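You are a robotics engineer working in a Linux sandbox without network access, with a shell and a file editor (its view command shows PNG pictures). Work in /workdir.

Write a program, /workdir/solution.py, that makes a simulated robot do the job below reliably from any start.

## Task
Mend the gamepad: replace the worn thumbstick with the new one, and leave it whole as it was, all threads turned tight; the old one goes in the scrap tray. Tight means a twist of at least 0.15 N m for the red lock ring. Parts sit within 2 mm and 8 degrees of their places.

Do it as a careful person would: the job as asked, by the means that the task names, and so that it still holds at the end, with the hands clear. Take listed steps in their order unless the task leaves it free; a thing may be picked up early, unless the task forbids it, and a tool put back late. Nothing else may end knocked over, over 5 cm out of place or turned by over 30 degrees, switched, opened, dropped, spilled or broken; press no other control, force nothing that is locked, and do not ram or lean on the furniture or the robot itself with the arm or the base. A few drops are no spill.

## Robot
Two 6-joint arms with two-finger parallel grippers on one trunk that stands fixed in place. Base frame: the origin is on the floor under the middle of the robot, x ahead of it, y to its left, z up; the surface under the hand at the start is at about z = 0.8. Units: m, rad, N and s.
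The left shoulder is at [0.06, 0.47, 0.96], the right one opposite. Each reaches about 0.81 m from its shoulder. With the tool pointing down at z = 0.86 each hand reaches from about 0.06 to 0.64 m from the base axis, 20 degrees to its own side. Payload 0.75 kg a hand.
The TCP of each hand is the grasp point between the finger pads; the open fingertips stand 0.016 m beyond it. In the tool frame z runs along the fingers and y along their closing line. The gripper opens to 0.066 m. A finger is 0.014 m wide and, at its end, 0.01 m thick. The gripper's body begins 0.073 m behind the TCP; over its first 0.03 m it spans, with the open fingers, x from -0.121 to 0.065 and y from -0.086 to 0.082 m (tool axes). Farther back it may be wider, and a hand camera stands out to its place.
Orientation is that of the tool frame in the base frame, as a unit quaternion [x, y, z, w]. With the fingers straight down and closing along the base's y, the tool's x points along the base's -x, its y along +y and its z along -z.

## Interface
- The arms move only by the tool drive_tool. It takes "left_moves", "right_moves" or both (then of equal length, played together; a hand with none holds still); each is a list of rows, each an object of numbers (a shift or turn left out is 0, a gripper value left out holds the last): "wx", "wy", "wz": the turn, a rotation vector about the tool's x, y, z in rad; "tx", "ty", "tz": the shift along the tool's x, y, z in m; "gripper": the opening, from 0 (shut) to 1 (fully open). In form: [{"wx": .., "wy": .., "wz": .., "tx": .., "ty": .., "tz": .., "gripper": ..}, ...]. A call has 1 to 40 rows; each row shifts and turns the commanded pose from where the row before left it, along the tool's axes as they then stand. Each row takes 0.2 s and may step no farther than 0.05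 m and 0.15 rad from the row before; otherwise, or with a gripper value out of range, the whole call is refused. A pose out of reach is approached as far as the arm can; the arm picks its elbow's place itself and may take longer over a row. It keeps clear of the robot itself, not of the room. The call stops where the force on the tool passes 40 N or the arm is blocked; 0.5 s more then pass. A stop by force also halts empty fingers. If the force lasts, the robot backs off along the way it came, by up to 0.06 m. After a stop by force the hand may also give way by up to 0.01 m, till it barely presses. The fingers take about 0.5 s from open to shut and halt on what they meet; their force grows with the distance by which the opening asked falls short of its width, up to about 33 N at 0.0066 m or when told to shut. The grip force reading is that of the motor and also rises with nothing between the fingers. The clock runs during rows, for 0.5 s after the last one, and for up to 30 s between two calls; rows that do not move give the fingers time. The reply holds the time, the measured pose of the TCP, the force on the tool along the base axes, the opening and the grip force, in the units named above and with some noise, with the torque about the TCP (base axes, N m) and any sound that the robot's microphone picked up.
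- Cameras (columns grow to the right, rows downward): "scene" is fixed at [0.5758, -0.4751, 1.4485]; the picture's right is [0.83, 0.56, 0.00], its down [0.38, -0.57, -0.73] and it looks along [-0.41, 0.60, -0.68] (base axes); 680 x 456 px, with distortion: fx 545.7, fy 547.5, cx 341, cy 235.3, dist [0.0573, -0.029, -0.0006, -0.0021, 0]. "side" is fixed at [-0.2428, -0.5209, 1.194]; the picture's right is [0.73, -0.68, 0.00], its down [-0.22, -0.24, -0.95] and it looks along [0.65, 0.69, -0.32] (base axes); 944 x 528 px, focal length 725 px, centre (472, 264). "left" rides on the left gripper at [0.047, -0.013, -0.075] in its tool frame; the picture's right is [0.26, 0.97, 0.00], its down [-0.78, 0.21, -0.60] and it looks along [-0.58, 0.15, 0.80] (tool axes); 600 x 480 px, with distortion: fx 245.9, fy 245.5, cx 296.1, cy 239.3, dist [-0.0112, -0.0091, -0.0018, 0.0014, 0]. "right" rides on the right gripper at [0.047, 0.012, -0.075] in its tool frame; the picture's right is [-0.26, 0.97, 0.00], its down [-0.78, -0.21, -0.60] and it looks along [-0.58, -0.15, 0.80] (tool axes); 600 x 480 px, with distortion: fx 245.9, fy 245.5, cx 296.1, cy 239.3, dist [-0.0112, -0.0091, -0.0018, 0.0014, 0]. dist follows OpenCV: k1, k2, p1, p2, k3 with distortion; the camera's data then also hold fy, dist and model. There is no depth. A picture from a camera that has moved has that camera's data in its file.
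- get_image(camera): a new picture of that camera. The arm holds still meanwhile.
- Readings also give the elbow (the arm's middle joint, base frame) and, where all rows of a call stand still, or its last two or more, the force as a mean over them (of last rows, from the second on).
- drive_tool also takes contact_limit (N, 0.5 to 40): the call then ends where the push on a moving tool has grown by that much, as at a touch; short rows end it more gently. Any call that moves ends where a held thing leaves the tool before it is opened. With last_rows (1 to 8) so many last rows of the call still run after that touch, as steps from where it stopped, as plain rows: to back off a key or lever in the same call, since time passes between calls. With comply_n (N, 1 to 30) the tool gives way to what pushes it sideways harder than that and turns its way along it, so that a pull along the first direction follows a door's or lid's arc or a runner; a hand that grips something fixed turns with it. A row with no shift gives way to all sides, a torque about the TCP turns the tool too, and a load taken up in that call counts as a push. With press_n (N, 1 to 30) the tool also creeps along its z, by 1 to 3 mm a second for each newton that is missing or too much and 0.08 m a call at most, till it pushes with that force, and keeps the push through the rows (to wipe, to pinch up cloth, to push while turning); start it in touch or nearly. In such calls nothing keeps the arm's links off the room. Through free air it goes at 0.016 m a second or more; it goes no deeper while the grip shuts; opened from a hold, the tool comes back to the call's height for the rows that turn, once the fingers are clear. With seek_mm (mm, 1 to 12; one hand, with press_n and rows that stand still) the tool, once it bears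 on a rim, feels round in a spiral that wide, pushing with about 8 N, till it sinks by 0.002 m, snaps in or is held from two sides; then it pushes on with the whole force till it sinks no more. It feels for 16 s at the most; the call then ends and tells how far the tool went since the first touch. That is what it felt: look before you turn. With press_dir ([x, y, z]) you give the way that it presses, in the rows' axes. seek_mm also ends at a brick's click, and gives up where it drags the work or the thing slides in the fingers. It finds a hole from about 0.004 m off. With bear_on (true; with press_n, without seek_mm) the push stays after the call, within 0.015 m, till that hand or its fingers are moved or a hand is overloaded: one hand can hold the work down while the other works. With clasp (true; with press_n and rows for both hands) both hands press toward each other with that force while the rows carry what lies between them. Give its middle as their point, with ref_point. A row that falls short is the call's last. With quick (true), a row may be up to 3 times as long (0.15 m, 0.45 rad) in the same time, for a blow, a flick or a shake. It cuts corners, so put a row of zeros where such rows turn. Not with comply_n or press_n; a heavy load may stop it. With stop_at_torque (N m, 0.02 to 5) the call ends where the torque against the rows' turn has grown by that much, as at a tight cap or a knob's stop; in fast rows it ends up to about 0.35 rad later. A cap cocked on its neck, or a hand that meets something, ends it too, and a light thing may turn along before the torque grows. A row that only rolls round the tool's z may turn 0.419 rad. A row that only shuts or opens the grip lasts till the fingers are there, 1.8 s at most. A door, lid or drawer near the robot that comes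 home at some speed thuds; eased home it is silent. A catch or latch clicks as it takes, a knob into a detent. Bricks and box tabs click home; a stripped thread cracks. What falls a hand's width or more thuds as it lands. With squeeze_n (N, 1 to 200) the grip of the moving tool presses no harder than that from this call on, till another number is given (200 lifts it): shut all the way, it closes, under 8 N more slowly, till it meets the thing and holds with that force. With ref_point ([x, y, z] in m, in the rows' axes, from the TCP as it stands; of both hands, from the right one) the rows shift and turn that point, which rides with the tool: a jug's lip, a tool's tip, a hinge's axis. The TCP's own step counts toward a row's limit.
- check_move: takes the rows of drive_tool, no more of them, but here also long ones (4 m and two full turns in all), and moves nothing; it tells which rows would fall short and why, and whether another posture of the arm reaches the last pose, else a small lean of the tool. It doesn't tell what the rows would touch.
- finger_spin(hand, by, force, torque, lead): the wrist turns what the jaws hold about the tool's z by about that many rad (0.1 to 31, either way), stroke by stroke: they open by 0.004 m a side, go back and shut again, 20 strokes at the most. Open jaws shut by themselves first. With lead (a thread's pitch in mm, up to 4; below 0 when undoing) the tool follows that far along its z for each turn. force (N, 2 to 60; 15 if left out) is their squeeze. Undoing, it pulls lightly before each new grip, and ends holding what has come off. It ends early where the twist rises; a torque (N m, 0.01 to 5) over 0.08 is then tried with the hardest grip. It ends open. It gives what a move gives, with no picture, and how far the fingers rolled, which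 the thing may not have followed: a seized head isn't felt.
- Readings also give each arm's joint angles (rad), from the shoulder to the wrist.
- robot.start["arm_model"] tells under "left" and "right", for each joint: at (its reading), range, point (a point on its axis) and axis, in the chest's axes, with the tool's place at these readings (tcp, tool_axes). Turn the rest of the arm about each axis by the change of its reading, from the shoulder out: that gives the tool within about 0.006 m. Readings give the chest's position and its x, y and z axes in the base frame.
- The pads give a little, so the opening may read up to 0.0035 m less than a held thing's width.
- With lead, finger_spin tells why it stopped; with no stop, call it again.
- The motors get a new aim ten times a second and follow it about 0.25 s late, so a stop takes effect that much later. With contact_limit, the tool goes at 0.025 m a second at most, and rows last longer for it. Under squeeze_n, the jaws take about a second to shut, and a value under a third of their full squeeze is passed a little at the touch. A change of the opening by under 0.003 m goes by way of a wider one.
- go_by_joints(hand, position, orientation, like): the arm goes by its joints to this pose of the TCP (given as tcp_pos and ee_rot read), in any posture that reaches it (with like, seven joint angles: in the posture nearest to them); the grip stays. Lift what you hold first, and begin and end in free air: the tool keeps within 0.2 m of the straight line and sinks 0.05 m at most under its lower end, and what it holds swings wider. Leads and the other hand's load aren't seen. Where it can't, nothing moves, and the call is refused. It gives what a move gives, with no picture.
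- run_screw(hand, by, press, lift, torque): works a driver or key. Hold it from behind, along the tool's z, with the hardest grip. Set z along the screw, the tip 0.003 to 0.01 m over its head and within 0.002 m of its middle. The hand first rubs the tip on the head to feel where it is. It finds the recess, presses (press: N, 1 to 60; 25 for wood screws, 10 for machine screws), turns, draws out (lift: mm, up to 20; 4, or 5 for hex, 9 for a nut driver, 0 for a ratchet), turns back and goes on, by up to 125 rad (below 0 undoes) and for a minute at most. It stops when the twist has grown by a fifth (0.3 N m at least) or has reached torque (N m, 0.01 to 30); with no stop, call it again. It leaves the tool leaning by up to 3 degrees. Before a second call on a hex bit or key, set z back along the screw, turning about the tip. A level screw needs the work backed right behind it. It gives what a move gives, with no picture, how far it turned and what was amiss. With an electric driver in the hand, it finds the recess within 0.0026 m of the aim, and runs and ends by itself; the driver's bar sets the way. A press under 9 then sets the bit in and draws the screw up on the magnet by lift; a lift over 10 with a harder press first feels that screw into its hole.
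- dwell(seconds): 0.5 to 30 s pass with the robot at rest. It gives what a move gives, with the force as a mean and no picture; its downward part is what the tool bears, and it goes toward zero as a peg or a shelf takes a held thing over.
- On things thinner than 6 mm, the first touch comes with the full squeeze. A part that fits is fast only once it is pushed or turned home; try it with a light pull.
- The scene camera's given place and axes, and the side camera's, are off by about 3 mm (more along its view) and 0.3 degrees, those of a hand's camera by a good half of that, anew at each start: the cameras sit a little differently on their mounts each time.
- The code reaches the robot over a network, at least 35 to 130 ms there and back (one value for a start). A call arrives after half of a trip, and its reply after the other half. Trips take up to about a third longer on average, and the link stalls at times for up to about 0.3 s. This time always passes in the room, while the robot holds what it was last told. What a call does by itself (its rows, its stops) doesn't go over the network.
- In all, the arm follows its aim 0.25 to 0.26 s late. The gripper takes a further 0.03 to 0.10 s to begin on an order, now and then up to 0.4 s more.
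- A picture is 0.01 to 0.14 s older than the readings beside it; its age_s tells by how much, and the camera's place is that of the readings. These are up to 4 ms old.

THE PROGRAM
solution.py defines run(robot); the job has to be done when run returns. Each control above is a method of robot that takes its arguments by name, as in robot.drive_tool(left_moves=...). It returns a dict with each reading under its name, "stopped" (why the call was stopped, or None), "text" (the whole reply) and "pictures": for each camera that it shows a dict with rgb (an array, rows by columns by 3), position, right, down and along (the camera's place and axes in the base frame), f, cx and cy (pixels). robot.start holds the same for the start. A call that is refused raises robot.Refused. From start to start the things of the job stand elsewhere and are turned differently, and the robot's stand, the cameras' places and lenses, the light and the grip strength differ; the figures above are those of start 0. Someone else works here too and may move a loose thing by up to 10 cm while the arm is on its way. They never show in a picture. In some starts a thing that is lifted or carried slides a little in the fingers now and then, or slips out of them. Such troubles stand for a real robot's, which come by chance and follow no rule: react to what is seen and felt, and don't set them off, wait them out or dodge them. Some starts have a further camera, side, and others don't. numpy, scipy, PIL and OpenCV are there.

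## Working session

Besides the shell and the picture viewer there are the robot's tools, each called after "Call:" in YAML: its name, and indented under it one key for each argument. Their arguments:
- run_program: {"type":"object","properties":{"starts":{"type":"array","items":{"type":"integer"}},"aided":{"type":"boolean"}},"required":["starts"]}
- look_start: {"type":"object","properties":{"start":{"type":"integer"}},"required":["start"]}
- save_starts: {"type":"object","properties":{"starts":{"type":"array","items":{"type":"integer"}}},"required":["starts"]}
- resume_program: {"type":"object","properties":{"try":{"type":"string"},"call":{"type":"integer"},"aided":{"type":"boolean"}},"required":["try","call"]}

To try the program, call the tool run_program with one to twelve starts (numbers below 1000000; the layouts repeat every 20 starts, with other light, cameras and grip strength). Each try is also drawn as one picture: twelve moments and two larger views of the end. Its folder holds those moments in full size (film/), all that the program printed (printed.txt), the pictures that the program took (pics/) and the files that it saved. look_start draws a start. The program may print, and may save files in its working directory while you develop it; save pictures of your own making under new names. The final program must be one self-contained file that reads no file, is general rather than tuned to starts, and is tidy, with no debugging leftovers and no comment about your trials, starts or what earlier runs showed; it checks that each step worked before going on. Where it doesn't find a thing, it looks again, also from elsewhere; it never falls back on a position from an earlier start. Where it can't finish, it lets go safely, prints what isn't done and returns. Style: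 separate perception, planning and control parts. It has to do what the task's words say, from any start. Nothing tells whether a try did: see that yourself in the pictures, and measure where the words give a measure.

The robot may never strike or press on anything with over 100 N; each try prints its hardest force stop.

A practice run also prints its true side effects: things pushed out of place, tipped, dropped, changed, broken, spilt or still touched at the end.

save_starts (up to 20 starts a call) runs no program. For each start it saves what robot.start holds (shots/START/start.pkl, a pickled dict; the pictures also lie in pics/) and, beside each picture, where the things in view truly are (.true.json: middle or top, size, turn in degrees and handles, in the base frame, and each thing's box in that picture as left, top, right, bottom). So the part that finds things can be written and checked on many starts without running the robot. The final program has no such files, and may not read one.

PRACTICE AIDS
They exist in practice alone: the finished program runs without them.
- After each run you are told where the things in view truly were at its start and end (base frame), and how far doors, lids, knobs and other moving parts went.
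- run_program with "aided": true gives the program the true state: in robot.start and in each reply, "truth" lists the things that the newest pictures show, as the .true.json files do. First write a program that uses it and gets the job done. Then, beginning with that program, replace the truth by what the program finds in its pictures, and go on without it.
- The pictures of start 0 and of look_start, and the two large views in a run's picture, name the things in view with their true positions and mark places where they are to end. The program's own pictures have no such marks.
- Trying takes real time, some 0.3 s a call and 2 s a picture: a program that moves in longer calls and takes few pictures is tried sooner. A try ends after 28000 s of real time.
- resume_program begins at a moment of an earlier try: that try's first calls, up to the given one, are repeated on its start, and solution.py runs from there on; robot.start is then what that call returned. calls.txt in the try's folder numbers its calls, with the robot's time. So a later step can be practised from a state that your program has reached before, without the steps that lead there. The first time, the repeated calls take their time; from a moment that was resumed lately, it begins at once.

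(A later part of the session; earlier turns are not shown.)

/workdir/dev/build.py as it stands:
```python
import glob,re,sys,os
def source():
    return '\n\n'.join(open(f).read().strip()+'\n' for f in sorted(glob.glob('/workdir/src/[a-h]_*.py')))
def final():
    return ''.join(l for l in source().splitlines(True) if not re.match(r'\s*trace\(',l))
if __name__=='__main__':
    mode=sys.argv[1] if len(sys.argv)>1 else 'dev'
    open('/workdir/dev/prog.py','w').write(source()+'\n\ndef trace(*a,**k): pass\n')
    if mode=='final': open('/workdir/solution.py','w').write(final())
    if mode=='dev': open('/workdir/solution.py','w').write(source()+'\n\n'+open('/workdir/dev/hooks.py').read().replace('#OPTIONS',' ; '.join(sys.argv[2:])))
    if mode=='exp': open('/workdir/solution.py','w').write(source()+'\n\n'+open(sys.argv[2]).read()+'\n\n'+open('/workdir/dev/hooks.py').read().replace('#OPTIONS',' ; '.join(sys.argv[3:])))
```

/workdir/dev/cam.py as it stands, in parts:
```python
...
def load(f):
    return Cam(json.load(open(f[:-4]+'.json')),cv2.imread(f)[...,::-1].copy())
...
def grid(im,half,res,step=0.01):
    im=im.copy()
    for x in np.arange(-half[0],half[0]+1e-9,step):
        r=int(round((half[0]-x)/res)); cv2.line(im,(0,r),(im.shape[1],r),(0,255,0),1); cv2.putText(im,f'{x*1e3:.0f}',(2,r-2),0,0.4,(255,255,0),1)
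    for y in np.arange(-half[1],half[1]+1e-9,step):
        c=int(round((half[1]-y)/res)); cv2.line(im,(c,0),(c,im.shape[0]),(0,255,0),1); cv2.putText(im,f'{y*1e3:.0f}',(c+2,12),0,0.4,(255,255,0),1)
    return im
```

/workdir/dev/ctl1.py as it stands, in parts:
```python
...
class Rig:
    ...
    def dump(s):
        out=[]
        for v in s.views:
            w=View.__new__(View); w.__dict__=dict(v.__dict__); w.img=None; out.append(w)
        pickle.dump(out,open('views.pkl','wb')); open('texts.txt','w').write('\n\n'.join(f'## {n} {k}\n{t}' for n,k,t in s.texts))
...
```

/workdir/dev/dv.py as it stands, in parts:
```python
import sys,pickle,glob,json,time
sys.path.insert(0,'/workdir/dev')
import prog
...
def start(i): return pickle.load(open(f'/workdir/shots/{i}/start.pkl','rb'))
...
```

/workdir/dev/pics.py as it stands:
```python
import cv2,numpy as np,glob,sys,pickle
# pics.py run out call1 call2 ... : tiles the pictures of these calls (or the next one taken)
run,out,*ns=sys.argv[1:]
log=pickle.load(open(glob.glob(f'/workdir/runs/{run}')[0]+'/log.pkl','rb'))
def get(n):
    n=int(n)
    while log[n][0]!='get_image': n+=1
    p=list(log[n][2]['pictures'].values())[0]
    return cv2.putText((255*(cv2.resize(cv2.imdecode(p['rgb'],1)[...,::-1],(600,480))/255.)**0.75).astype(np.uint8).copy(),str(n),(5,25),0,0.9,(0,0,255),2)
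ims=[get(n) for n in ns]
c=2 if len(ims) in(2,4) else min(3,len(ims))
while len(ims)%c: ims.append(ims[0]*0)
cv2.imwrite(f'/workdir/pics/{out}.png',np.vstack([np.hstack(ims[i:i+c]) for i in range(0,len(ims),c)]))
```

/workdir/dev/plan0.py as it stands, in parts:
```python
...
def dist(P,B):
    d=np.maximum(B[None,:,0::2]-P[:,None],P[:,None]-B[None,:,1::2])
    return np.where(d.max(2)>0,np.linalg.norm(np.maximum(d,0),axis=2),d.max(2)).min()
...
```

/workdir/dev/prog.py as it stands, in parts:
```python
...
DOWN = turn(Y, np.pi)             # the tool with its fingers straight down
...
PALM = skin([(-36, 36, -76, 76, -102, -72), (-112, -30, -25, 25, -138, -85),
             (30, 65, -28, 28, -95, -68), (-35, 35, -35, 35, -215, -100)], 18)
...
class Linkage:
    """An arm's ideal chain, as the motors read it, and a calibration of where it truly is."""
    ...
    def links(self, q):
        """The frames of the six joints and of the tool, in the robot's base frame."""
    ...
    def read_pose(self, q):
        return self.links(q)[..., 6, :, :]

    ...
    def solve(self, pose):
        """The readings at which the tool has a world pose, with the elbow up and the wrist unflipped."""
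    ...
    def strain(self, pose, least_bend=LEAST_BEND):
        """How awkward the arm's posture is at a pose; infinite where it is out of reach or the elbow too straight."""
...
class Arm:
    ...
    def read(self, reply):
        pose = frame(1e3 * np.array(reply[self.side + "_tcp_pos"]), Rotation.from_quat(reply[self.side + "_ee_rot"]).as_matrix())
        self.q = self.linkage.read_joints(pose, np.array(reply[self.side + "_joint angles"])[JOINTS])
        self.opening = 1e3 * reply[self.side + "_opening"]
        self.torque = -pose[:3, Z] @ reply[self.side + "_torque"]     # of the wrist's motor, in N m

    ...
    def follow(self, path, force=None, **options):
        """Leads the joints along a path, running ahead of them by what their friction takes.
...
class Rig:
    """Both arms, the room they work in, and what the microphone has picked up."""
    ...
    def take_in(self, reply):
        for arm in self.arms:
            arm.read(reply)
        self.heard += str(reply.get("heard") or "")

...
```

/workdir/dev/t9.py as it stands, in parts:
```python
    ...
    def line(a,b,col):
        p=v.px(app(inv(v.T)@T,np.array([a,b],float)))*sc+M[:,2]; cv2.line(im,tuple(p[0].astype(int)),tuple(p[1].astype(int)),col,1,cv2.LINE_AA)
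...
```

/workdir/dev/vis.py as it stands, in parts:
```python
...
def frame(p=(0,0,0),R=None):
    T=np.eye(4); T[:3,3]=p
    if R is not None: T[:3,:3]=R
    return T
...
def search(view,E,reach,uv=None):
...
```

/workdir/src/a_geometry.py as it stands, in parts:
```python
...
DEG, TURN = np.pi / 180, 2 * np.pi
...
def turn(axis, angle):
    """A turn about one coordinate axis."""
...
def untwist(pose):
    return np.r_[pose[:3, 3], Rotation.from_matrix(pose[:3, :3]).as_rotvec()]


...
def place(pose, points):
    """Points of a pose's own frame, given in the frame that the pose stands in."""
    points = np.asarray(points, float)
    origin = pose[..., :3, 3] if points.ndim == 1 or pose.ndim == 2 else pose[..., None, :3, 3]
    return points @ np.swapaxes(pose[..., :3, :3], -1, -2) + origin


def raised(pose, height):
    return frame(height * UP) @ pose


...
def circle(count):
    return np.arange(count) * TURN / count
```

```bash
cd /workdir && cat > dev/exp6.py <<'EOF'
def run(robot):
    import pickle
    np.set_printoptions(precision=4,suppress=True,linewidth=200)
    rig=Rig(robot); out=[]; rng=np.random.default_rng(1)
    def q7(q): return [float(x) for x in np.insert(q,2,0)]
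    def gbj(arm,q):
        P=arm.linkage.read_pose(q); t0=robot.last['t']; q0=arm.q.copy()
        r=robot.go_by_joints(hand=arm.side,position=list(map(float,P[:3,3]/1e3)),orientation=list(map(float,Rotation.from_matrix(P[:3,:3]).as_quat())),like=q7(q))
        rig.take_in(r); arm.command=q
        print(arm.side,'dt',round(r['t']-t0,2),'moved',(arm.q-q0)*1e3,'cmd-q',(q-arm.q)*1e3,r['stopped'],r[arm.side+'_ft_force'])
        return r
    for arm in rig.arms:
        for k in range(3): r=gbj(arm,arm.q.copy())
    print(r['text'][:900])
    for arm in rig.arms:
        for j in range(6):
            for s in (1,-1):
                gbj(arm,arm.q+s*0.06*np.eye(6)[j])
    for arm in rig.arms: 
        arm.follow(np.linspace(arm.q,arm.linkage.solve(arm.resting),20)[1:])
    for arm in rig.arms:
        n=0
        while n<330:
            p=np.array([rng.uniform(180,420),rng.uniform(-280,340),rng.uniform(815,880)])
            pose=frame(p)@turn(Z,rng.uniform(1.6,4.7))@turn(Y,rng.uniform(15,75)*DEG)@turn(Z,rng.uniform(0,TURN))@DOWN
            if np.isinf(arm.linkage.strain(pose)): continue
            n+=1
            q=arm.linkage.solve(pose); qa=arm.linkage.solve(raised(pose,150))
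            path=np.vstack([np.linspace(arm.command,qa,12),np.linspace(qa,q,7)[1:]])
            P=arm.linkage.read_pose(path)
            rows=[dict(zip(("tx","ty","tz","wx","wy","wz"),map(float,untwist(inv(a)@b)*np.repeat([1e-3,1],3)))) for a,b in zip(P,P[1:])]
            try: t=robot.check_move(**{arm.side+'_moves':rows})['text']
            except robot.Refused as e: t='REFUSED '+str(e)
            out.append((arm.side,path,t))
    pickle.dump(out,open('probe.pkl','wb'))
    print(out[0][2]); print(out[1][2])
EOF
python dev/build.py exp dev/exp6.py
```

```text
(no output)
```

Call:
run_program:
  starts: [2]
  aided: true

```text
start 2: the program ran to its end; ended at 129 s after 692 calls; force stops 0; side effects: none; picture: runs/038_start2/film.png
truly, at the start (base frame, m): new thumbstick middle [0.326, -0.065, 0.81], turned 124.0 degrees; red lock ring middle [0.313, 0.121, 0.835], turned -90.0 degrees; black oval cover middle [0.313, 0.095, 0.837], turned -90.0 degrees; worn thumbstick middle [0.313, 0.121, 0.836], turned -90.0 degrees; pad scrap top [0.282, -0.153, 0.804], turned -90.0 degrees; repair card middle [0.396, -0.115, 0.85], turned -92.0 degrees; spare part block middle [0.275, -0.057, 0.806], turned -90.0 degrees; scrap tray middle [0.282, -0.153, 0.811], turned -90.0 degrees; white trackball middle [0.346, 0.311, 0.818], turned -64.0 degrees; white gamepad middle [0.317, 0.095, 0.826], turned -90.0 degrees; blue parts tray middle [0.346, 0.311, 0.808], turned -64.0 degrees; steel parts dish middle [0.55, -0.13, 0.821], turned -90.0 degrees; kitchen scale tare button middle [0.514, 0.335, 0.819], slid to -0.0 (shut 0.0, open 0.002); white battery cell middle [0.629, 0.0, 0.807], turned -90.0 degrees; grey resin ball cup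 middle [0.62, 0.22, 0.806], turned -90.0 degrees; kitchen scale middle [0.6, 0.39, 0.809], turned -90.0 degrees
truly, at the end (base frame, m): new thumbstick middle [0.326, -0.065, 0.81], turned 124.0 degrees; red lock ring middle [0.313, 0.121, 0.835], turned -90.0 degrees; black oval cover middle [0.313, 0.095, 0.837], turned -90.0 degrees; worn thumbstick middle [0.313, 0.121, 0.836], turned -90.0 degrees; pad scrap top [0.282, -0.153, 0.804], turned -90.0 degrees; white trackball middle [0.346, 0.311, 0.818], turned -64.0 degrees; blue parts tray middle [0.346, 0.311, 0.808], turned -64.0 degrees; scrap tray middle [0.282, -0.153, 0.811], turned -90.0 degrees; kitchen scale tare button middle [0.514, 0.335, 0.819], slid to -0.0 (shut 0.0, open 0.002); white gamepad middle [0.317, 0.095, 0.826], turned -90.0 degrees; repair card middle [0.396, -0.115, 0.85], turned -92.0 degrees; spare part block middle [0.275, -0.057, 0.806], turned -90.0 degrees; kitchen scale middle [0.6, 0.39, 0.809], turned -90.0 degrees; gamepad back shell middle [0.525, 0.637, 0.821], turned -90.0 degrees
truly, parts that move: kitchen scale tare button slides from 0 (shut) to 2 (open) mm: -0 at the start, -0 to -0 on the way, -0 at the end; cell tester key slides from 0 (shut) to 2 (open) mm: -0 at the start, -0 to -0 on the way, -0 at the end
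.9, 3.5]
left dt 0.9 moved [ 0.1642  4.9691  0.3851 -2.2045 54.962  -0.9509] cmd-q [-0.1642 -4.9691 -0.3851  2.2045  5.038   0.9509] None [-0.5, 0.7, 2.5]
left dt 0.9 moved [ -0.1958   2.2102   3.3811   0.7038 -58.2242  -0.0791] cmd-q [ 0.1958 -2.2102 -3.3811 -0.7038 -1.7758  0.0791] None [0.8, 1.2, 2.5]
left dt 0.9 moved [ 0.0243  3.3256  0.5828  0.0498 -0.7273 54.0628] cmd-q [-0.0243 -3.3256 -0.5828 -0.0498  0.7273  5.9372] None [0.6, 0.1, 3.1]
left dt 0.9 moved [ -0.0344   5.7466   0.2063   0.0786   1.55   -56.0707] cmd-q [ 0.0344 -5.7466 -0.2063 -0.0786 -1.55   -3.9293] None [0.9, -0.7, 3.2]
right dt 1.0 moved [59.9779  8.076  -1.4909  0.4554  3.6161 -1.0253] cmd-q [ 0.0221 -8.076   1.4909 -0.4554 -3.6161  1.0253] None [0.6, 0.6, 2.0]
right dt 0.8 moved [-60.9031   7.1481   3.4242  -0.3319  -0.6938  -0.4398] cmd-q [ 0.9031 -7.1481 -3.4242  0.3319  0.6938  0.4398] None [-1.7, -0.9, 0.5]
right dt 1.0 moved [-0.3301 63.9657  2.6392  1.6959 -0.4243 -0.2199] cmd-q [ 0.3301 -3.9657 -2.6392 -1.6959  0.4243  0.2199] None [-0.1, 0.8, 2.8]
right dt 0.9 moved [  0.0615 -25.5168  -0.1021  -1.0283   1.6067   0.0824] cmd-q [ -0.0615 -34.4832   0.1021   1.0283  -1.6067  -0.0824] None [7.3, 10.8, 1.6]
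right dt 0.9 moved [ 0.6822  2.8548 63.082   0.5497 -2.2776  0.2904] cmd-q [-0.6822 -2.8548 -3.082  -0.5497  2.2776 -0.2904] None [0.9, 0.6, 3.0]
right dt 0.9 moved [ -0.4189   7.28   -46.2658  -0.2216  -1.3844  -0.1823] cmd-q [  0.4189  -7.28   -13.7342   0.2216   1.3844   0.1823] None [-5.8, -7.7, -2.8]
right dt 0.9 moved [ 0.3322  6.2283  0.7704 55.0961 -0.621  -2.1877] cmd-q [-0.3322 -6.2283 -0.7704  4.9039  0.621   2.1877] None [0.6, 0.5, 3.0]
right dt 0.9 moved [ -0.6584   9.1546   2.5363 -54.4761  -0.1158  -1.0129] cmd-q [ 0.6584 -9.1546 -2.5363 -5.5239  0.1158  1.0129] None [1.7, 2.9, 2.6]
right dt 0.9 moved [ 0.5718  2.5735  5.9979 -1.495  49.8767 -2.1866] cmd-q [-0.5718 -2.5735 -5.9979  1.495  10.1233  2.1866] None [-0.2, -0.6, 2.5]
right dt 1.0 moved [ -0.4666   5.2217   2.0294   1.1082 -56.1428  -0.2821] cmd-q [ 0.4666 -5.2217 -2.0294 -1.1082 -3.8572  0.2821] None [0.8, -0.1, 3.3]
right dt 0.9 moved [ 0.3118  6.8859  1.8873  0.1583 -2.7229 55.7581] cmd-q [-0.3118 -6.8859 -1.8873 -0.1583  2.7229  4.2419] None [-1.4, -1.5, 0.7]
right dt 0.9 moved [  0.1933   4.8084   3.804    0.5051  -0.4339 -54.5358] cmd-q [-0.1933 -4.8084 -3.804  -0.5051  0.4339 -5.4642] None [0.6, 0.1, 3.0]
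every row is in reach
every row is in reach
calls 692 pics 0 real 250 cpu 3 sim 37.1
```

```bash
cd /workdir && head -32 runs/038_start2/printed.txt | cut -c1-220; cat > dev/x3.py <<'EOF'
import sys; sys.path.insert(0,'/workdir/dev')
from dv import *
import re,collections
out=pickle.load(open('/workdir/runs/038_start2/probe.pkl','rb'))
c=collections.Counter(re.sub(r'[\d.]+','#',t)[:260] for s,p,t in out)
for k,v in c.most_common(8): print(v,k)
EOF
python dev/x3.py
```

```text
left dt 1.3 moved [ 0.1523  3.7828  0.5225 -0.1668 -0.2512  0.0714] cmd-q [-0.1523 -3.7828 -0.5225  0.1668  0.2512 -0.0714] None [0.4, -0.3, 2.1]
left dt 0.8 moved [-0.0637  3.753   1.0106  0.5175  0.3012 -0.028 ] cmd-q [ 0.0637 -3.753  -1.0106 -0.5175 -0.3012  0.028 ] None [0.8, -1.2, 2.5]
left dt 0.9 moved [ 0.39    3.4219  1.199  -0.7322 -0.689   0.1841] cmd-q [-0.39   -3.4219 -1.199   0.7322  0.689  -0.1841] None [1.1, -0.8, 3.4]
right dt 0.8 moved [-0.0404  5.5812  2.0874  0.4006 -1.1333 -0.0159] cmd-q [ 0.0404 -5.5812 -2.0874 -0.4006  1.1333  0.0159] None [0.1, 0.3, 2.0]
right dt 0.9 moved [ 0.3124  4.9953  2.3035 -0.0879 -0.5911  0.1558] cmd-q [-0.3124 -4.9953 -2.3035  0.0879  0.5911 -0.1558] None [-0.2, 0.4, 2.8]
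right dt 0.8 moved [ 0.6367  5.8413  3.7894 -0.5845 -0.2045  0.3152] cmd-q [-0.6367 -5.8413 -3.7894  0.5845  0.2045 -0.3152] None [-0.6, -1.7, 1.1]
t: 5.5
left_tcp_pos: [0.3586, 0.2135, 1.0554]
left_ee_rot: [0.002, 1.0, 0.01, -0.012]
left_ft_force: [0.3, -1.1, 2.1]
left_torque: [-0.01, 0.0, 0.03]
left_opening: 0.0658
left_finger_force: 0.0
left_joint angles: [0.709, 0.138, 0.0, 1.414, 0.002, 1.623, 0.705]
left_elbow: [0.1352, 0.4027, 1.2475]
right_tcp_pos: [0.3396, -0.0903, 1.0123]
right_ee_rot: [-0.003, 1.0, -0.017, -0.012]
right_ft_force: [-0.6, -1.7, 1.1]
right_torque: [0.05, -0.06, 0.0]
right_opening: 0.0663
right_finger_force: 0.0
right_joint angles: [0.935, 0.433, 0.0, 1.122, 0.002, 1.628, 0.929]
right_elbow: [0.1655, -0.3254, 1.2074]
chest position: [-0.0002, -0.0, 0.96]
chest axes: [[1.0, 0.0, 0.0], [0.0, 1.0, 0.0], [0.0, 0.0, 1.0]]
left dt 1.0 moved [58.5844  3.8638  1.5764  0.7809  0.056   0.2842] cmd-q [ 1.4156 -3.8638 -1.5764 -0.7809 -0.056  -0.2842] None [-0.8, 1.7, 1.6]
left dt 0.8 moved [-59.0368   6.2005   1.1372  -0.5258   0.318   -1.5103] cmd-q [-0.9632 -6.2005 -1.1372  0.5258 -0.318   1.5103] None [-2.0, 1.6, -0.2]
left dt 0.9 moved [-0.9572 59.4992  4.8262  1.1161 -1.2437 -0.5158] cmd-q [ 0.9572  0.5008 -4.8262 -1.1161  1.2437  0.5158] None [1.0, 0.0, 3.3]
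left dt 1.0 moved [  0.9103 -34.3028   1.7111  -0.9559   0.0095   0.4818] cmd-q [ -0.9103 -25.6972  -1.7111   0.9559  -0.0095  -0.4818] None [8.2, -7.0, 3.1]
left dt 0.9 moved [-0.2916  5.9915 55.5895  0.7153  1.0263 -0.17  ] cmd-q [ 0.2916 -5.9915  4.4105 -0.7153 -1.0263  0.17  ] None [0.5, 0.2, 1.8]
left dt 0.9 moved [  0.1707   3.4368 -42.2306  -0.2446  -0.3431   0.0901] cmd-q [ -0.1707  -3.4368 -17.7694   0.2446   0.3431  -0.0901] None [-6.9, 4.8, -3.6]
left dt 0.9 moved [-0.2504  4.6126  3.1656 54.3456 -2.7096 -0.2296] cmd-q [ 0.2504 -4.6126 -3.1656  5.6544  2.7096  0.2296] None [2.6, -1.3, 3.4]
484 every row is in reach
17 left hand would fall short: row # (row #: the arm would meet the robot's body; short by # m and # rad; no clear posture reaches the last pose from here; it does with the tool turned by [-#, #, -#] rad about the base axes)
17 left hand would fall short: row # (row #: the arm would meet the robot's body; short by # m and # rad; no clear posture reaches the last pose from here)
16 right hand would fall short: row #, # (row #: the arm would meet the robot's body; short by # m and # rad; no clear posture reaches the last pose from here)
14 right hand would fall short: row # (row #: the arm would meet the robot's body; short by # m and # rad; no clear posture reaches the last pose from here; it does with the tool turned by [-#, #, -#] rad about the base axes)
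12 left hand would fall short: row #, # (row #: the arm would meet the robot's body; short by # m and # rad; no clear posture reaches the last pose from here)
9 left hand would fall short: row #, # (row #: the arm would meet the robot's body; short by # m and # rad; no clear posture reaches the last pose from here; it does with the tool turned by [-#, #, -#] rad about the base axes)
9 right hand would fall short: row # (row #: the arm would meet the robot's body; short by # m and # rad; no clear posture reaches the last pose from here; it does with the tool turned by [#, #, #] rad about the base axes)
```

```bash
cd /workdir && cat > dev/x3.py <<'EOF'
import sys; sys.path.insert(0,'/workdir/dev')
from dv import *
import re,collections
import matplotlib; matplotlib.use('Agg'); import matplotlib.pyplot as plt
out=pickle.load(open('/workdir/runs/038_start2/probe.pkl','rb')); st=start(2)
lk={s:Linkage(st,s) for s in('left','right')}
print(lk['left'].hand,lk['left'].fore,lk['left'].upper,lk['left'].root[:3,3])
print(collections.Counter(x for s,p,t in out for x in re.findall(r'\(row \d+: ([^;]*);',t)))
D=[]
for s,p,t in out:
    rows=[int(x) for x in re.findall(r'\d+',re.search(r'row ([\d, ]+)\(',t).group(1))] if 'short' in t else []
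    body='body' in t
    if rows and not body: continue
    for k in range(11,len(p)):
        if rows and k>min(rows): break
        D.append((s,p[k],bool(rows) and k==min(rows)))
pickle.dump(D,open('/tmp/D.pkl','wb'))
fig,ax=plt.subplots(1,3,figsize=(18,7))
for s,q,bad in D:
    L=lk[s].links(q); w=L[4,:3,3]; c='r' if bad else ('b' if s=='left' else 'g')
    ax[0].plot(w[0],w[1],c+'.',ms=6 if bad else 2); 
    if abs(w[1])<200: ax[1].plot(w[0],w[2],c+'.',ms=6 if bad else 2)
    pts=place(L[6],PALM); i=norm(pts[:,:2],axis=1).argmin(); ax[2].plot(*pts[i,:2],c+'.',ms=6 if bad else 2)
for a in ax: a.set_aspect('equal'); a.grid()
plt.tight_layout(); plt.savefig('/workdir/pics/trunk.png',dpi=70)
EOF
python dev/x3.py
```

```text
Traceback (most recent call last):
  File "/workdir/dev/x3.py", line 4, in <module>
    import matplotlib; matplotlib.use('Agg'); import matplotlib.pyplot as plt
    ^^^^^^^^^^^^^^^^^
ModuleNotFoundError: No module named 'matplotlib'
```

View /workdir/pics/trunk.png

```text
The path /workdir/pics/trunk.png does not exist. Please provide a valid path.
```

```bash
cd /workdir && python - <<'EOF'
s=open('dev/x3.py').read()
s=s.replace("import matplotlib; matplotlib.use('Agg'); import matplotlib.pyplot as plt\n","")
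s=s[:s.index("fig,ax")]+'''
im=np.full((800,1500,3),255,np.uint8)
for k in range(3):
    for g in range(-100,400,100): cv2.line(im,(k*500+100+g,0),(k*500+100+g,800),(200,200,200) if g else (0,0,0))
for g in range(0,800,100): cv2.line(im,(0,g),(1500,g),(200,200,200) if g!=400 else (0,0,0))
def dot(k,x,y,c,r): cv2.circle(im,(int(k*500+100+x),int(400-y)),r,c,-1)
for s,q,bad in sorted(D,key=lambda d:d[2]):
    L=lk[s].links(q); w=L[4,:3,3]; c=(0,0,255) if bad else ((255,0,0) if s=='left' else (0,160,0)); r=3 if bad else 1
    dot(0,w[0],w[1],c,r)
    if abs(w[1])<200: dot(1,w[0],w[2]-1000,c,r)
    pts=place(L[6],PALM); i=norm(pts[:,:2],axis=1).argmin(); dot(2,*pts[i,:2],c,r)
cv2.imwrite('/workdir/pics/trunk.png',im)
'''
open('dev/x3.py','w').write(s)
EOF
python dev/x3.py
```

```text
199.7263628067161 299.9670981957855 [ 59.53   0.01 300.03] [ 59.8 470.  960. ]
Counter({"the arm would meet the robot's body": 162, 'joint 5 at its end (1 is at the shoulder)': 11, 'joint 6 at its end (1 is at the shoulder)': 3})
```

View /workdir/pics/trunk.png

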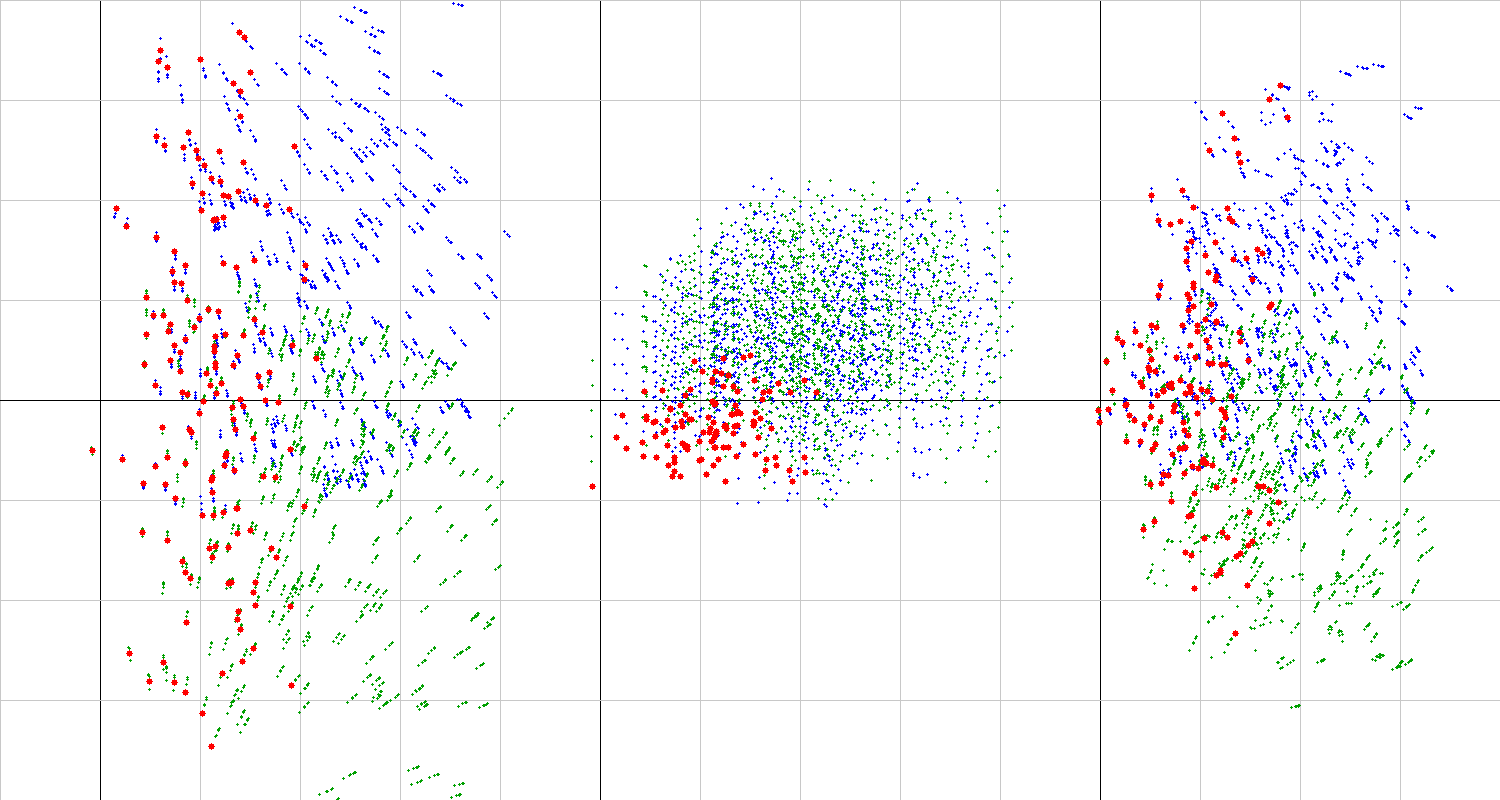

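```bash
cd /workdir && cat > dev/x4.py <<'EOF'
import sys; sys.path.insert(0,'/workdir/dev')
from dv import *
st=start(2); lk={s:Linkage(st,s) for s in('left','right')}
D=pickle.load(open('/tmp/D.pkl','rb')); bad=np.array([d[2] for d in D])
L=np.array([lk[s].links(q) for s,q,b in D])
P=place(L[:,6],PALM)
best=[]
for X0 in range(40,200,10):
    for Z0 in range(880,1020,10):
        d=np.c_[P[...,0].ravel()-X0,P[...,2].ravel()-Z0]; dist=(norm(np.maximum(d,0),axis=1)+np.minimum(d.max(1),0)).reshape(len(P),-1).min(1)
        th=np.sort(dist[bad])[-1]; best.append((((dist<=th)&~bad).sum(),X0,Z0,round(th,1),np.percentile(dist[bad],[50,90]).round()))
for b in sorted(best,key=lambda b:b[0])[:8]: print(b)
# few points only
for name,pts in (('wrist+back',np.array([[0,0,-200.],[0,0,-130],[-90,0,-110]])),):
  P=place(L[:,6],pts); best=[]
  for X0 in range(0,200,10):
    for Z0 in range(860,1020,10):
        d=np.c_[P[...,0].ravel()-X0,P[...,2].ravel()-Z0]; dist=(norm(np.maximum(d,0),axis=1)+np.minimum(d.max(1),0)).reshape(len(P),-1).min(1)
        th=np.sort(dist[bad])[-1]; best.append((((dist<=th)&~bad).sum(),X0,Z0,round(th,1),np.percentile(dist[bad],[50,90]).round()))
  for b in sorted(best,key=lambda b:b[0])[:5]: print(name,b)
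print(len(D),bad.sum())
EOF
python dev/x4.py
```

```text
(np.int64(581), 170, 910, np.float64(-6.9), array([-50., -22.]))
(np.int64(581), 180, 920, np.float64(-16.9), array([-60., -32.]))
(np.int64(581), 190, 930, np.float64(-26.9), array([-70., -42.]))
(np.int64(593), 160, 900, np.float64(3.9), array([-40., -12.]))
(np.int64(621), 140, 900, np.float64(15.2), array([-27.,  -0.]))
(np.int64(632), 160, 880, np.float64(18.5), array([-31.,  -2.]))
(np.int64(637), 150, 880, np.float64(23.9), array([-25.,   4.]))
(np.int64(642), 150, 910, np.float64(4.8), array([-37., -10.]))
wrist+back (np.int64(747), 190, 930, np.float64(34.2), array([-15.,  15.]))
wrist+back (np.int64(750), 170, 900, np.float64(65.4), array([10., 46.]))
wrist+back (np.int64(755), 180, 920, np.float64(46.3), array([-5., 26.]))
wrist+back (np.int64(766), 160, 880, np.float64(86.1), array([30., 66.]))
wrist+back (np.int64(766), 170, 890, np.float64(74.2), array([19., 54.]))
4438 162
```

```bash
cd /workdir && cat > dev/x4.py <<'EOF'
import sys; sys.path.insert(0,'/workdir/dev')
from dv import *
from scipy.optimize import minimize
st=start(2); lk={s:Linkage(st,s) for s in('left','right')}
D=pickle.load(open('/tmp/D.pkl','rb')); bad=np.array([d[2] for d in D])
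L=np.array([lk[s].links(q) for s,q,b in D]); keep=(L[:,4,0,3]<260)&(L[:,4,2,3]<1100); L=L[keep]; bad=bad[keep]
def dist(x):
    X0,Z0=x[:2]; S=x[2:].reshape(-1,4); P=place(L[:,6],S[:,:3])
    d=np.stack([P[...,0]-X0,P[...,2]-Z0],-1)
    return (norm(np.maximum(d,0),axis=-1)+np.minimum(d.max(-1),0)-S[:,3]).min(1)
rng=np.random.default_rng(0)
for t in range(6):
    x=np.r_[100,930,(np.array([[0,0,-200,40],[-90,0,-110,30],[50,0,-85,30],[0,60,-90,30],[0,-60,-90,30],[0,0,-130,40]])+rng.normal(0,15,(6,4))).ravel()]; x0=x.copy()
    r=least_squares(lambda x: np.r_[np.sqrt(np.logaddexp(0,np.where(bad,1,-1)*dist(x)/3)*np.where(bad,3,1)),(x-x0)/60],x,diff_step=1e-3,max_nfev=100)
    d=dist(r.x); print(round(r.cost),'miss',(d[bad]>0).sum(),'max',d[bad].max().round(),'false',(d[~bad]<0).sum(),r.x[:2].round(),r.x[2:].reshape(-1,4).round().tolist())
EOF
python dev/x4.py
```

```text
126 miss 13 max 12.0 false 47 [177. 850.] [[-21.0, 2.0, -106.0, 73.0], [-50.0, -44.0, -3.0, -14.0], [5.0, -11.0, -12.0, 4.0], [-9.0, 51.0, -2.0, -4.0], [9.0, -32.0, -17.0, 11.0], [1.0, 43.0, -47.0, 17.0]]
124 miss 14 max 13.0 false 43 [167. 839.] [[-21.0, 4.0, -109.0, 86.0], [-12.0, -14.0, -42.0, 49.0], [49.0, 6.0, -37.0, -5.0], [9.0, 66.0, -10.0, 4.0], [-10.0, -25.0, -38.0, 26.0], [-5.0, -28.0, -8.0, 23.0]]
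109 miss 8 max 13.0 false 33 [170. 840.] [[-21.0, 4.0, -110.0, 84.0], [-10.0, 22.0, -23.0, 32.0], [44.0, -32.0, -97.0, 19.0], [21.0, 83.0, -3.0, -16.0], [-4.0, -46.0, 7.0, 3.0], [-6.0, -36.0, -46.0, 34.0]]
122 miss 12 max 13.0 false 42 [170. 842.] [[-20.0, 3.0, -108.0, 84.0], [-17.0, -10.0, -45.0, 44.0], [45.0, -5.0, -80.0, 5.0], [9.0, 67.0, -10.0, 1.0], [24.0, -52.0, -11.0, 0.0], [-8.0, -15.0, -20.0, 33.0]]
117 miss 12 max 13.0 false 42 [174. 850.] [[-21.0, 3.0, -111.0, 75.0], [-23.0, -38.0, -39.0, 12.0], [37.0, -13.0, -66.0, 4.0], [-7.0, 44.0, -7.0, 2.0], [3.0, -27.0, -19.0, 19.0], [-1.0, 46.0, -45.0, 16.0]]
112 miss 9 max 13.0 false 34 [170. 845.] [[-21.0, 4.0, -111.0, 81.0], [-8.0, -29.0, -53.0, 37.0], [15.0, -8.0, -23.0, 7.0], [15.0, 66.0, -21.0, -4.0], [-2.0, -28.0, -12.0, 19.0], [-11.0, 24.0, -26.0, 28.0]]
```

View /workdir/start0/pics/000_side.png

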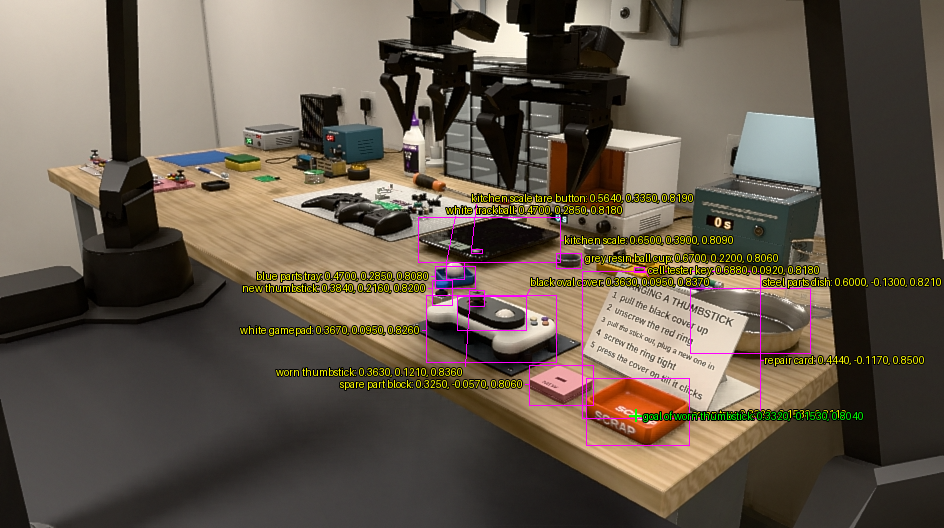

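```bash
cd /workdir && awk '$1>=415 && $1<=436' runs/037_start139/trace.txt | grep -v ' pic ' | cut -c1-125; grep -B9 -A6 TROUBLE runs/037_start135/trace.txt | grep -v ' pic ' | cut -c1-130 | head -50; python dev/pics.py 037_start139 a 416 421
```

```text
415    r [-40.2 -86.   65.9] h105 l9 err [1.4 4.2 4. ]  F [3.5 8.6 0.6] op38.9 
415 plan new thumbstick left 1.65 [ -42.1 -103.3   35.9] h106.2 s178.8 [-15.3  28.8  54.2] h-0.7 s124.3
416    r [ -80.2 -496.4  252.9] h0 l2 err [-3.9  1.8  2.5]  F [-0.6 -0.8  1.1] op38.9 
417    l [-87.2 299.9 247. ] h0 l2 err [0. 0. 0.] push0 F [ 4.3 -2.8  3.1] op65.8 
418    l [ -39.8 -103.6   70.1] h-74 l2 err [ 2.2 -0.3 -0.8]  F [ 1.3 -4.2  0.4] op65.8 
419   fit new thumbstick 0.84 92 [ -37.7 -116.5    5.3] h104.4 s55.7 [ 1.7  0.  -2.4  0.8  1.3 -0.1]
420    l [ -38.8 -104.1   56. ] h-75 l1 err [ 2.9 -0.6  1.2]  F [ 1.5 -1.6  1.4] op65.8 
421    l [ -40.7 -105.5   59.5] h-75 l1 err [ 0.8 -1.6  3.5]  F [-0.8  0.8  1.4] op65.8 
422    l [ -38.9 -104.4   54.9] h-74 l1 err [ 2.8 -0.9 -0. ]  F [ 2.5 -6.2  0.3] op65.8 
423    l [ -42.3 -103.6   56.7] h-75 l1 err [-0.6  0.   1.8]  F [-1.9  6.5 -1.6] op65.8 
424   fit new thumbstick 0.74 110 [ -37.3 -116.8    4.7] h102.9 s56.0 [ 0.3 -0.3 -0.7  0.1  0.4 -0.8]
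425    l [ -42.3 -103.7   56.8] h-75 l1 err [0. 0. 0.] push0 F [0.3 1.7 0. ] op31.7 
426    l [ -40.6 -102.9   42.9] h-75 l2 err [ 0.9  0.8 -1.3]  F [ 1.2 -1.7 -2.1] op31.7 
427    l [ -40.7 -102.9   43. ] h-75 l2 err [1.  0.6 0.1]  F [-0.8  3.7 -1.3] op31.7 
428    l [ -41.  -103.6   44. ] h-75 l2 err [ 0.7 -0.   1. ]  F [-2.6  5.9 -1. ] op31.7 
429    l [ -41.4 -103.9   38.8] h-75 l2 err [ 0.  -0.  -2.7] push0 F [-3.8 10.5 -0.1] op31.7 
430    l [ -41.3 -104.4   35.2] h-75 l2 err [ 0.2 -0.4 -1.1] push0 F [-0.9  4.5  2.3] op31.7 
431    l [ -41.3 -104.4   34.7] h-75 l2 err [ 0.1 -0.4  2. ] push0 F [-3.5  9.3  7.5] op31.6 
432    l [ -41.2 -104.5   34.6] h-75 l2 err [ 0.8 -1.   3.9] push-1 F [-4.9  9.7  7.9] op31.6 
433    l [ -41.  -104.8   34.4] h-75 l2 err [ 1.5 -1.7  5.1] push-2 F [-3.2  8.5  9.1] op32.0 
434    l [ -41.  -104.9   34.4] h-75 l2 err [ 2.  -2.1  6.6] push-3 F [-2.   7.4 11. ] op31.9 
435    l [ -41.1 -104.7   34.4] h-75 l2 err [-0.1  0.1 -0. ] push0 F [ 1.  -1.6  0.3] op32.3 
435 TROUBLE something is in the way of the fingers at the new thumbstick
436    l [ -41.1 -104.7   34.5] h-75 l2 err [ 0.  -0.   0.1] push0 F [-0.2 -1.8 -0.1] op32.3 
216    l [-24.7  74.2  47. ] h0 l47 err [  6.6 -10.6  16. ] push-12 F [ 1.4 -6.7 16.7] op0.0 
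217    l [-25.   74.6  46.9] h-0 l47 err [  6.3 -10.1  16. ] push-12 F [ 1.  -6.3 16.9] op0.0 
218    r [ -78.  -506.2  242.5] h-0 l1 err [0. 0. 0.] push0 F [-0.7  1.4 -0.9] op31.9 
219    r [-0.2 25.3 94.7] h91 l30 err [-0.  -1.3 -0.4]  F [ -5.7 -10.5  -0.9] op31.9 
220   fit gamepad 0.33 464 [ 0.  -2.8  5.7] h0.8 s0.5 [-0.8 -4.1  6.2 -0.  -0.1 -0.5]
221    l [-23.8  81.9  66.7] h-0 l47 err [ 1.4 -1.5  3.7]  F [-1.3  0.4  0. ] op0.0 
222    l [-23.9 119.3 115.1] h-0 l48 err [0.8 0.6 4.5]  F [2.4 0.9 1.1] op0.0 
223    l [-70.8 294.7 245.4] h-0 l1 err [0.4 0.2 1.3]  F [-1.8  1.1 -1.1] op0.0 
223 TROUBLE the gamepad is not seen where it was
224    l [-70.7 295.2 245.4] h-0 l1 err [0.1 0.5 0. ] push0 F [ 3.2 -2.   1.5] op0.0 
225    l [-71.  294.2 245.4] h-0 l1 err [-0.4 -1.  -0. ] push0 F [ 2.3 -1.5 -0.8] op0.0 
226    l [-71.3 294.5 246. ] h-0 l1 err [0. 0. 0.] push0 F [ 3.1 -0.9  0.5] op7.9 
227    l [-71.4 294.3 246.1] h-0 l2 err [-0.2 -0.3  0.1]  F [ 1.2 -1.7 -0.1] op7.9 
228    r [ 0.6 25.6 95.9] h92 l29 err [-0.2 -0.2 -0.1] push0 F [-5.6 -9.2 -0.7] op31.9 
229    r [ 0.6 26.3 98.8] h92 l29 err [-0.   0.6  2.9] push0 F [ -7.8 -13.5  -1.6] op31.9 
--
253    l [-25.5  74.2  47. ] h-0 l47 err [  6.4 -11.7  15.9] push-12 F [-0.3 -4.9 19.1] op0.0 
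254    l [-25.6  74.2  47. ] h-0 l47 err [  6.4 -11.7  16. ] push-12 F [ 0.8 -6.7 18.3] op0.0 
255    r [ -78.4 -506.8  241.4] h-1 l1 err [0. 0. 0.] push0 F [ 1.6 -0.1  0.3] op31.9 
256    r [-0.  28.8 96.4] h92 l29 err [-0.2  1.1  2. ]  F [2.5 4.4 0.6] op31.9 
257   fit gamepad 0.33 425 [ 0.  -2.5  5.8] h0.3 s0.6 [ 0.2 -4.9  6.5 -0.2 -0.1 -0.7]
258    l [-23.4  82.9  63.3] h-0 l47 err [ 2.3 -0.3  0.1]  F [ 1.9 -1.3 -1.1] op0.0 
259    l [-23.9 119.  107.6] h-0 l48 err [ 0.3 -0.8  0.5]  F [ 0.9 -0.9 -1.8] op0.0 
260    l [-73.1 296.  244.6] h-0 l0 err [-1.9  1.5  0.6]  F [0.1 1.  0.8] op0.0 
260 TROUBLE the gamepad is not seen where it was
261    l [-73.3 296.6 245.1] h-0 l1 err [-0.2  0.7  0.4] push0 F [ 4.8 -2.2  2.9] op0.0 
262    l [-73.6 297.1 245.5] h-0 l1 err [-0.3  0.4  0.4] push0 F [ 3.7 -2.6  1.8] op0.0 
263    l [-73.7 297.2 245.5] h-0 l1 err [0. 0. 0.] push0 F [ 1.5 -1.1  0. ] op8.0 
264    l [-73.8 297.1 245.5] h-0 l1 err [-0.1 -0.1  0. ]  F [ 3.2 -1.5  1.5] op8.0 
265    r [ 0.5 27.8 95.8] h92 l29 err [-0.  -0.4  0.1] push0 F [ -4.5 -10.9  -1.6] op31.9 
266    r [ 0.7 27.6 95.8] h92 l29 err [ 0.2 -0.2  0. ] push0 F [0.9 2.3 1. ] op31.9 
```

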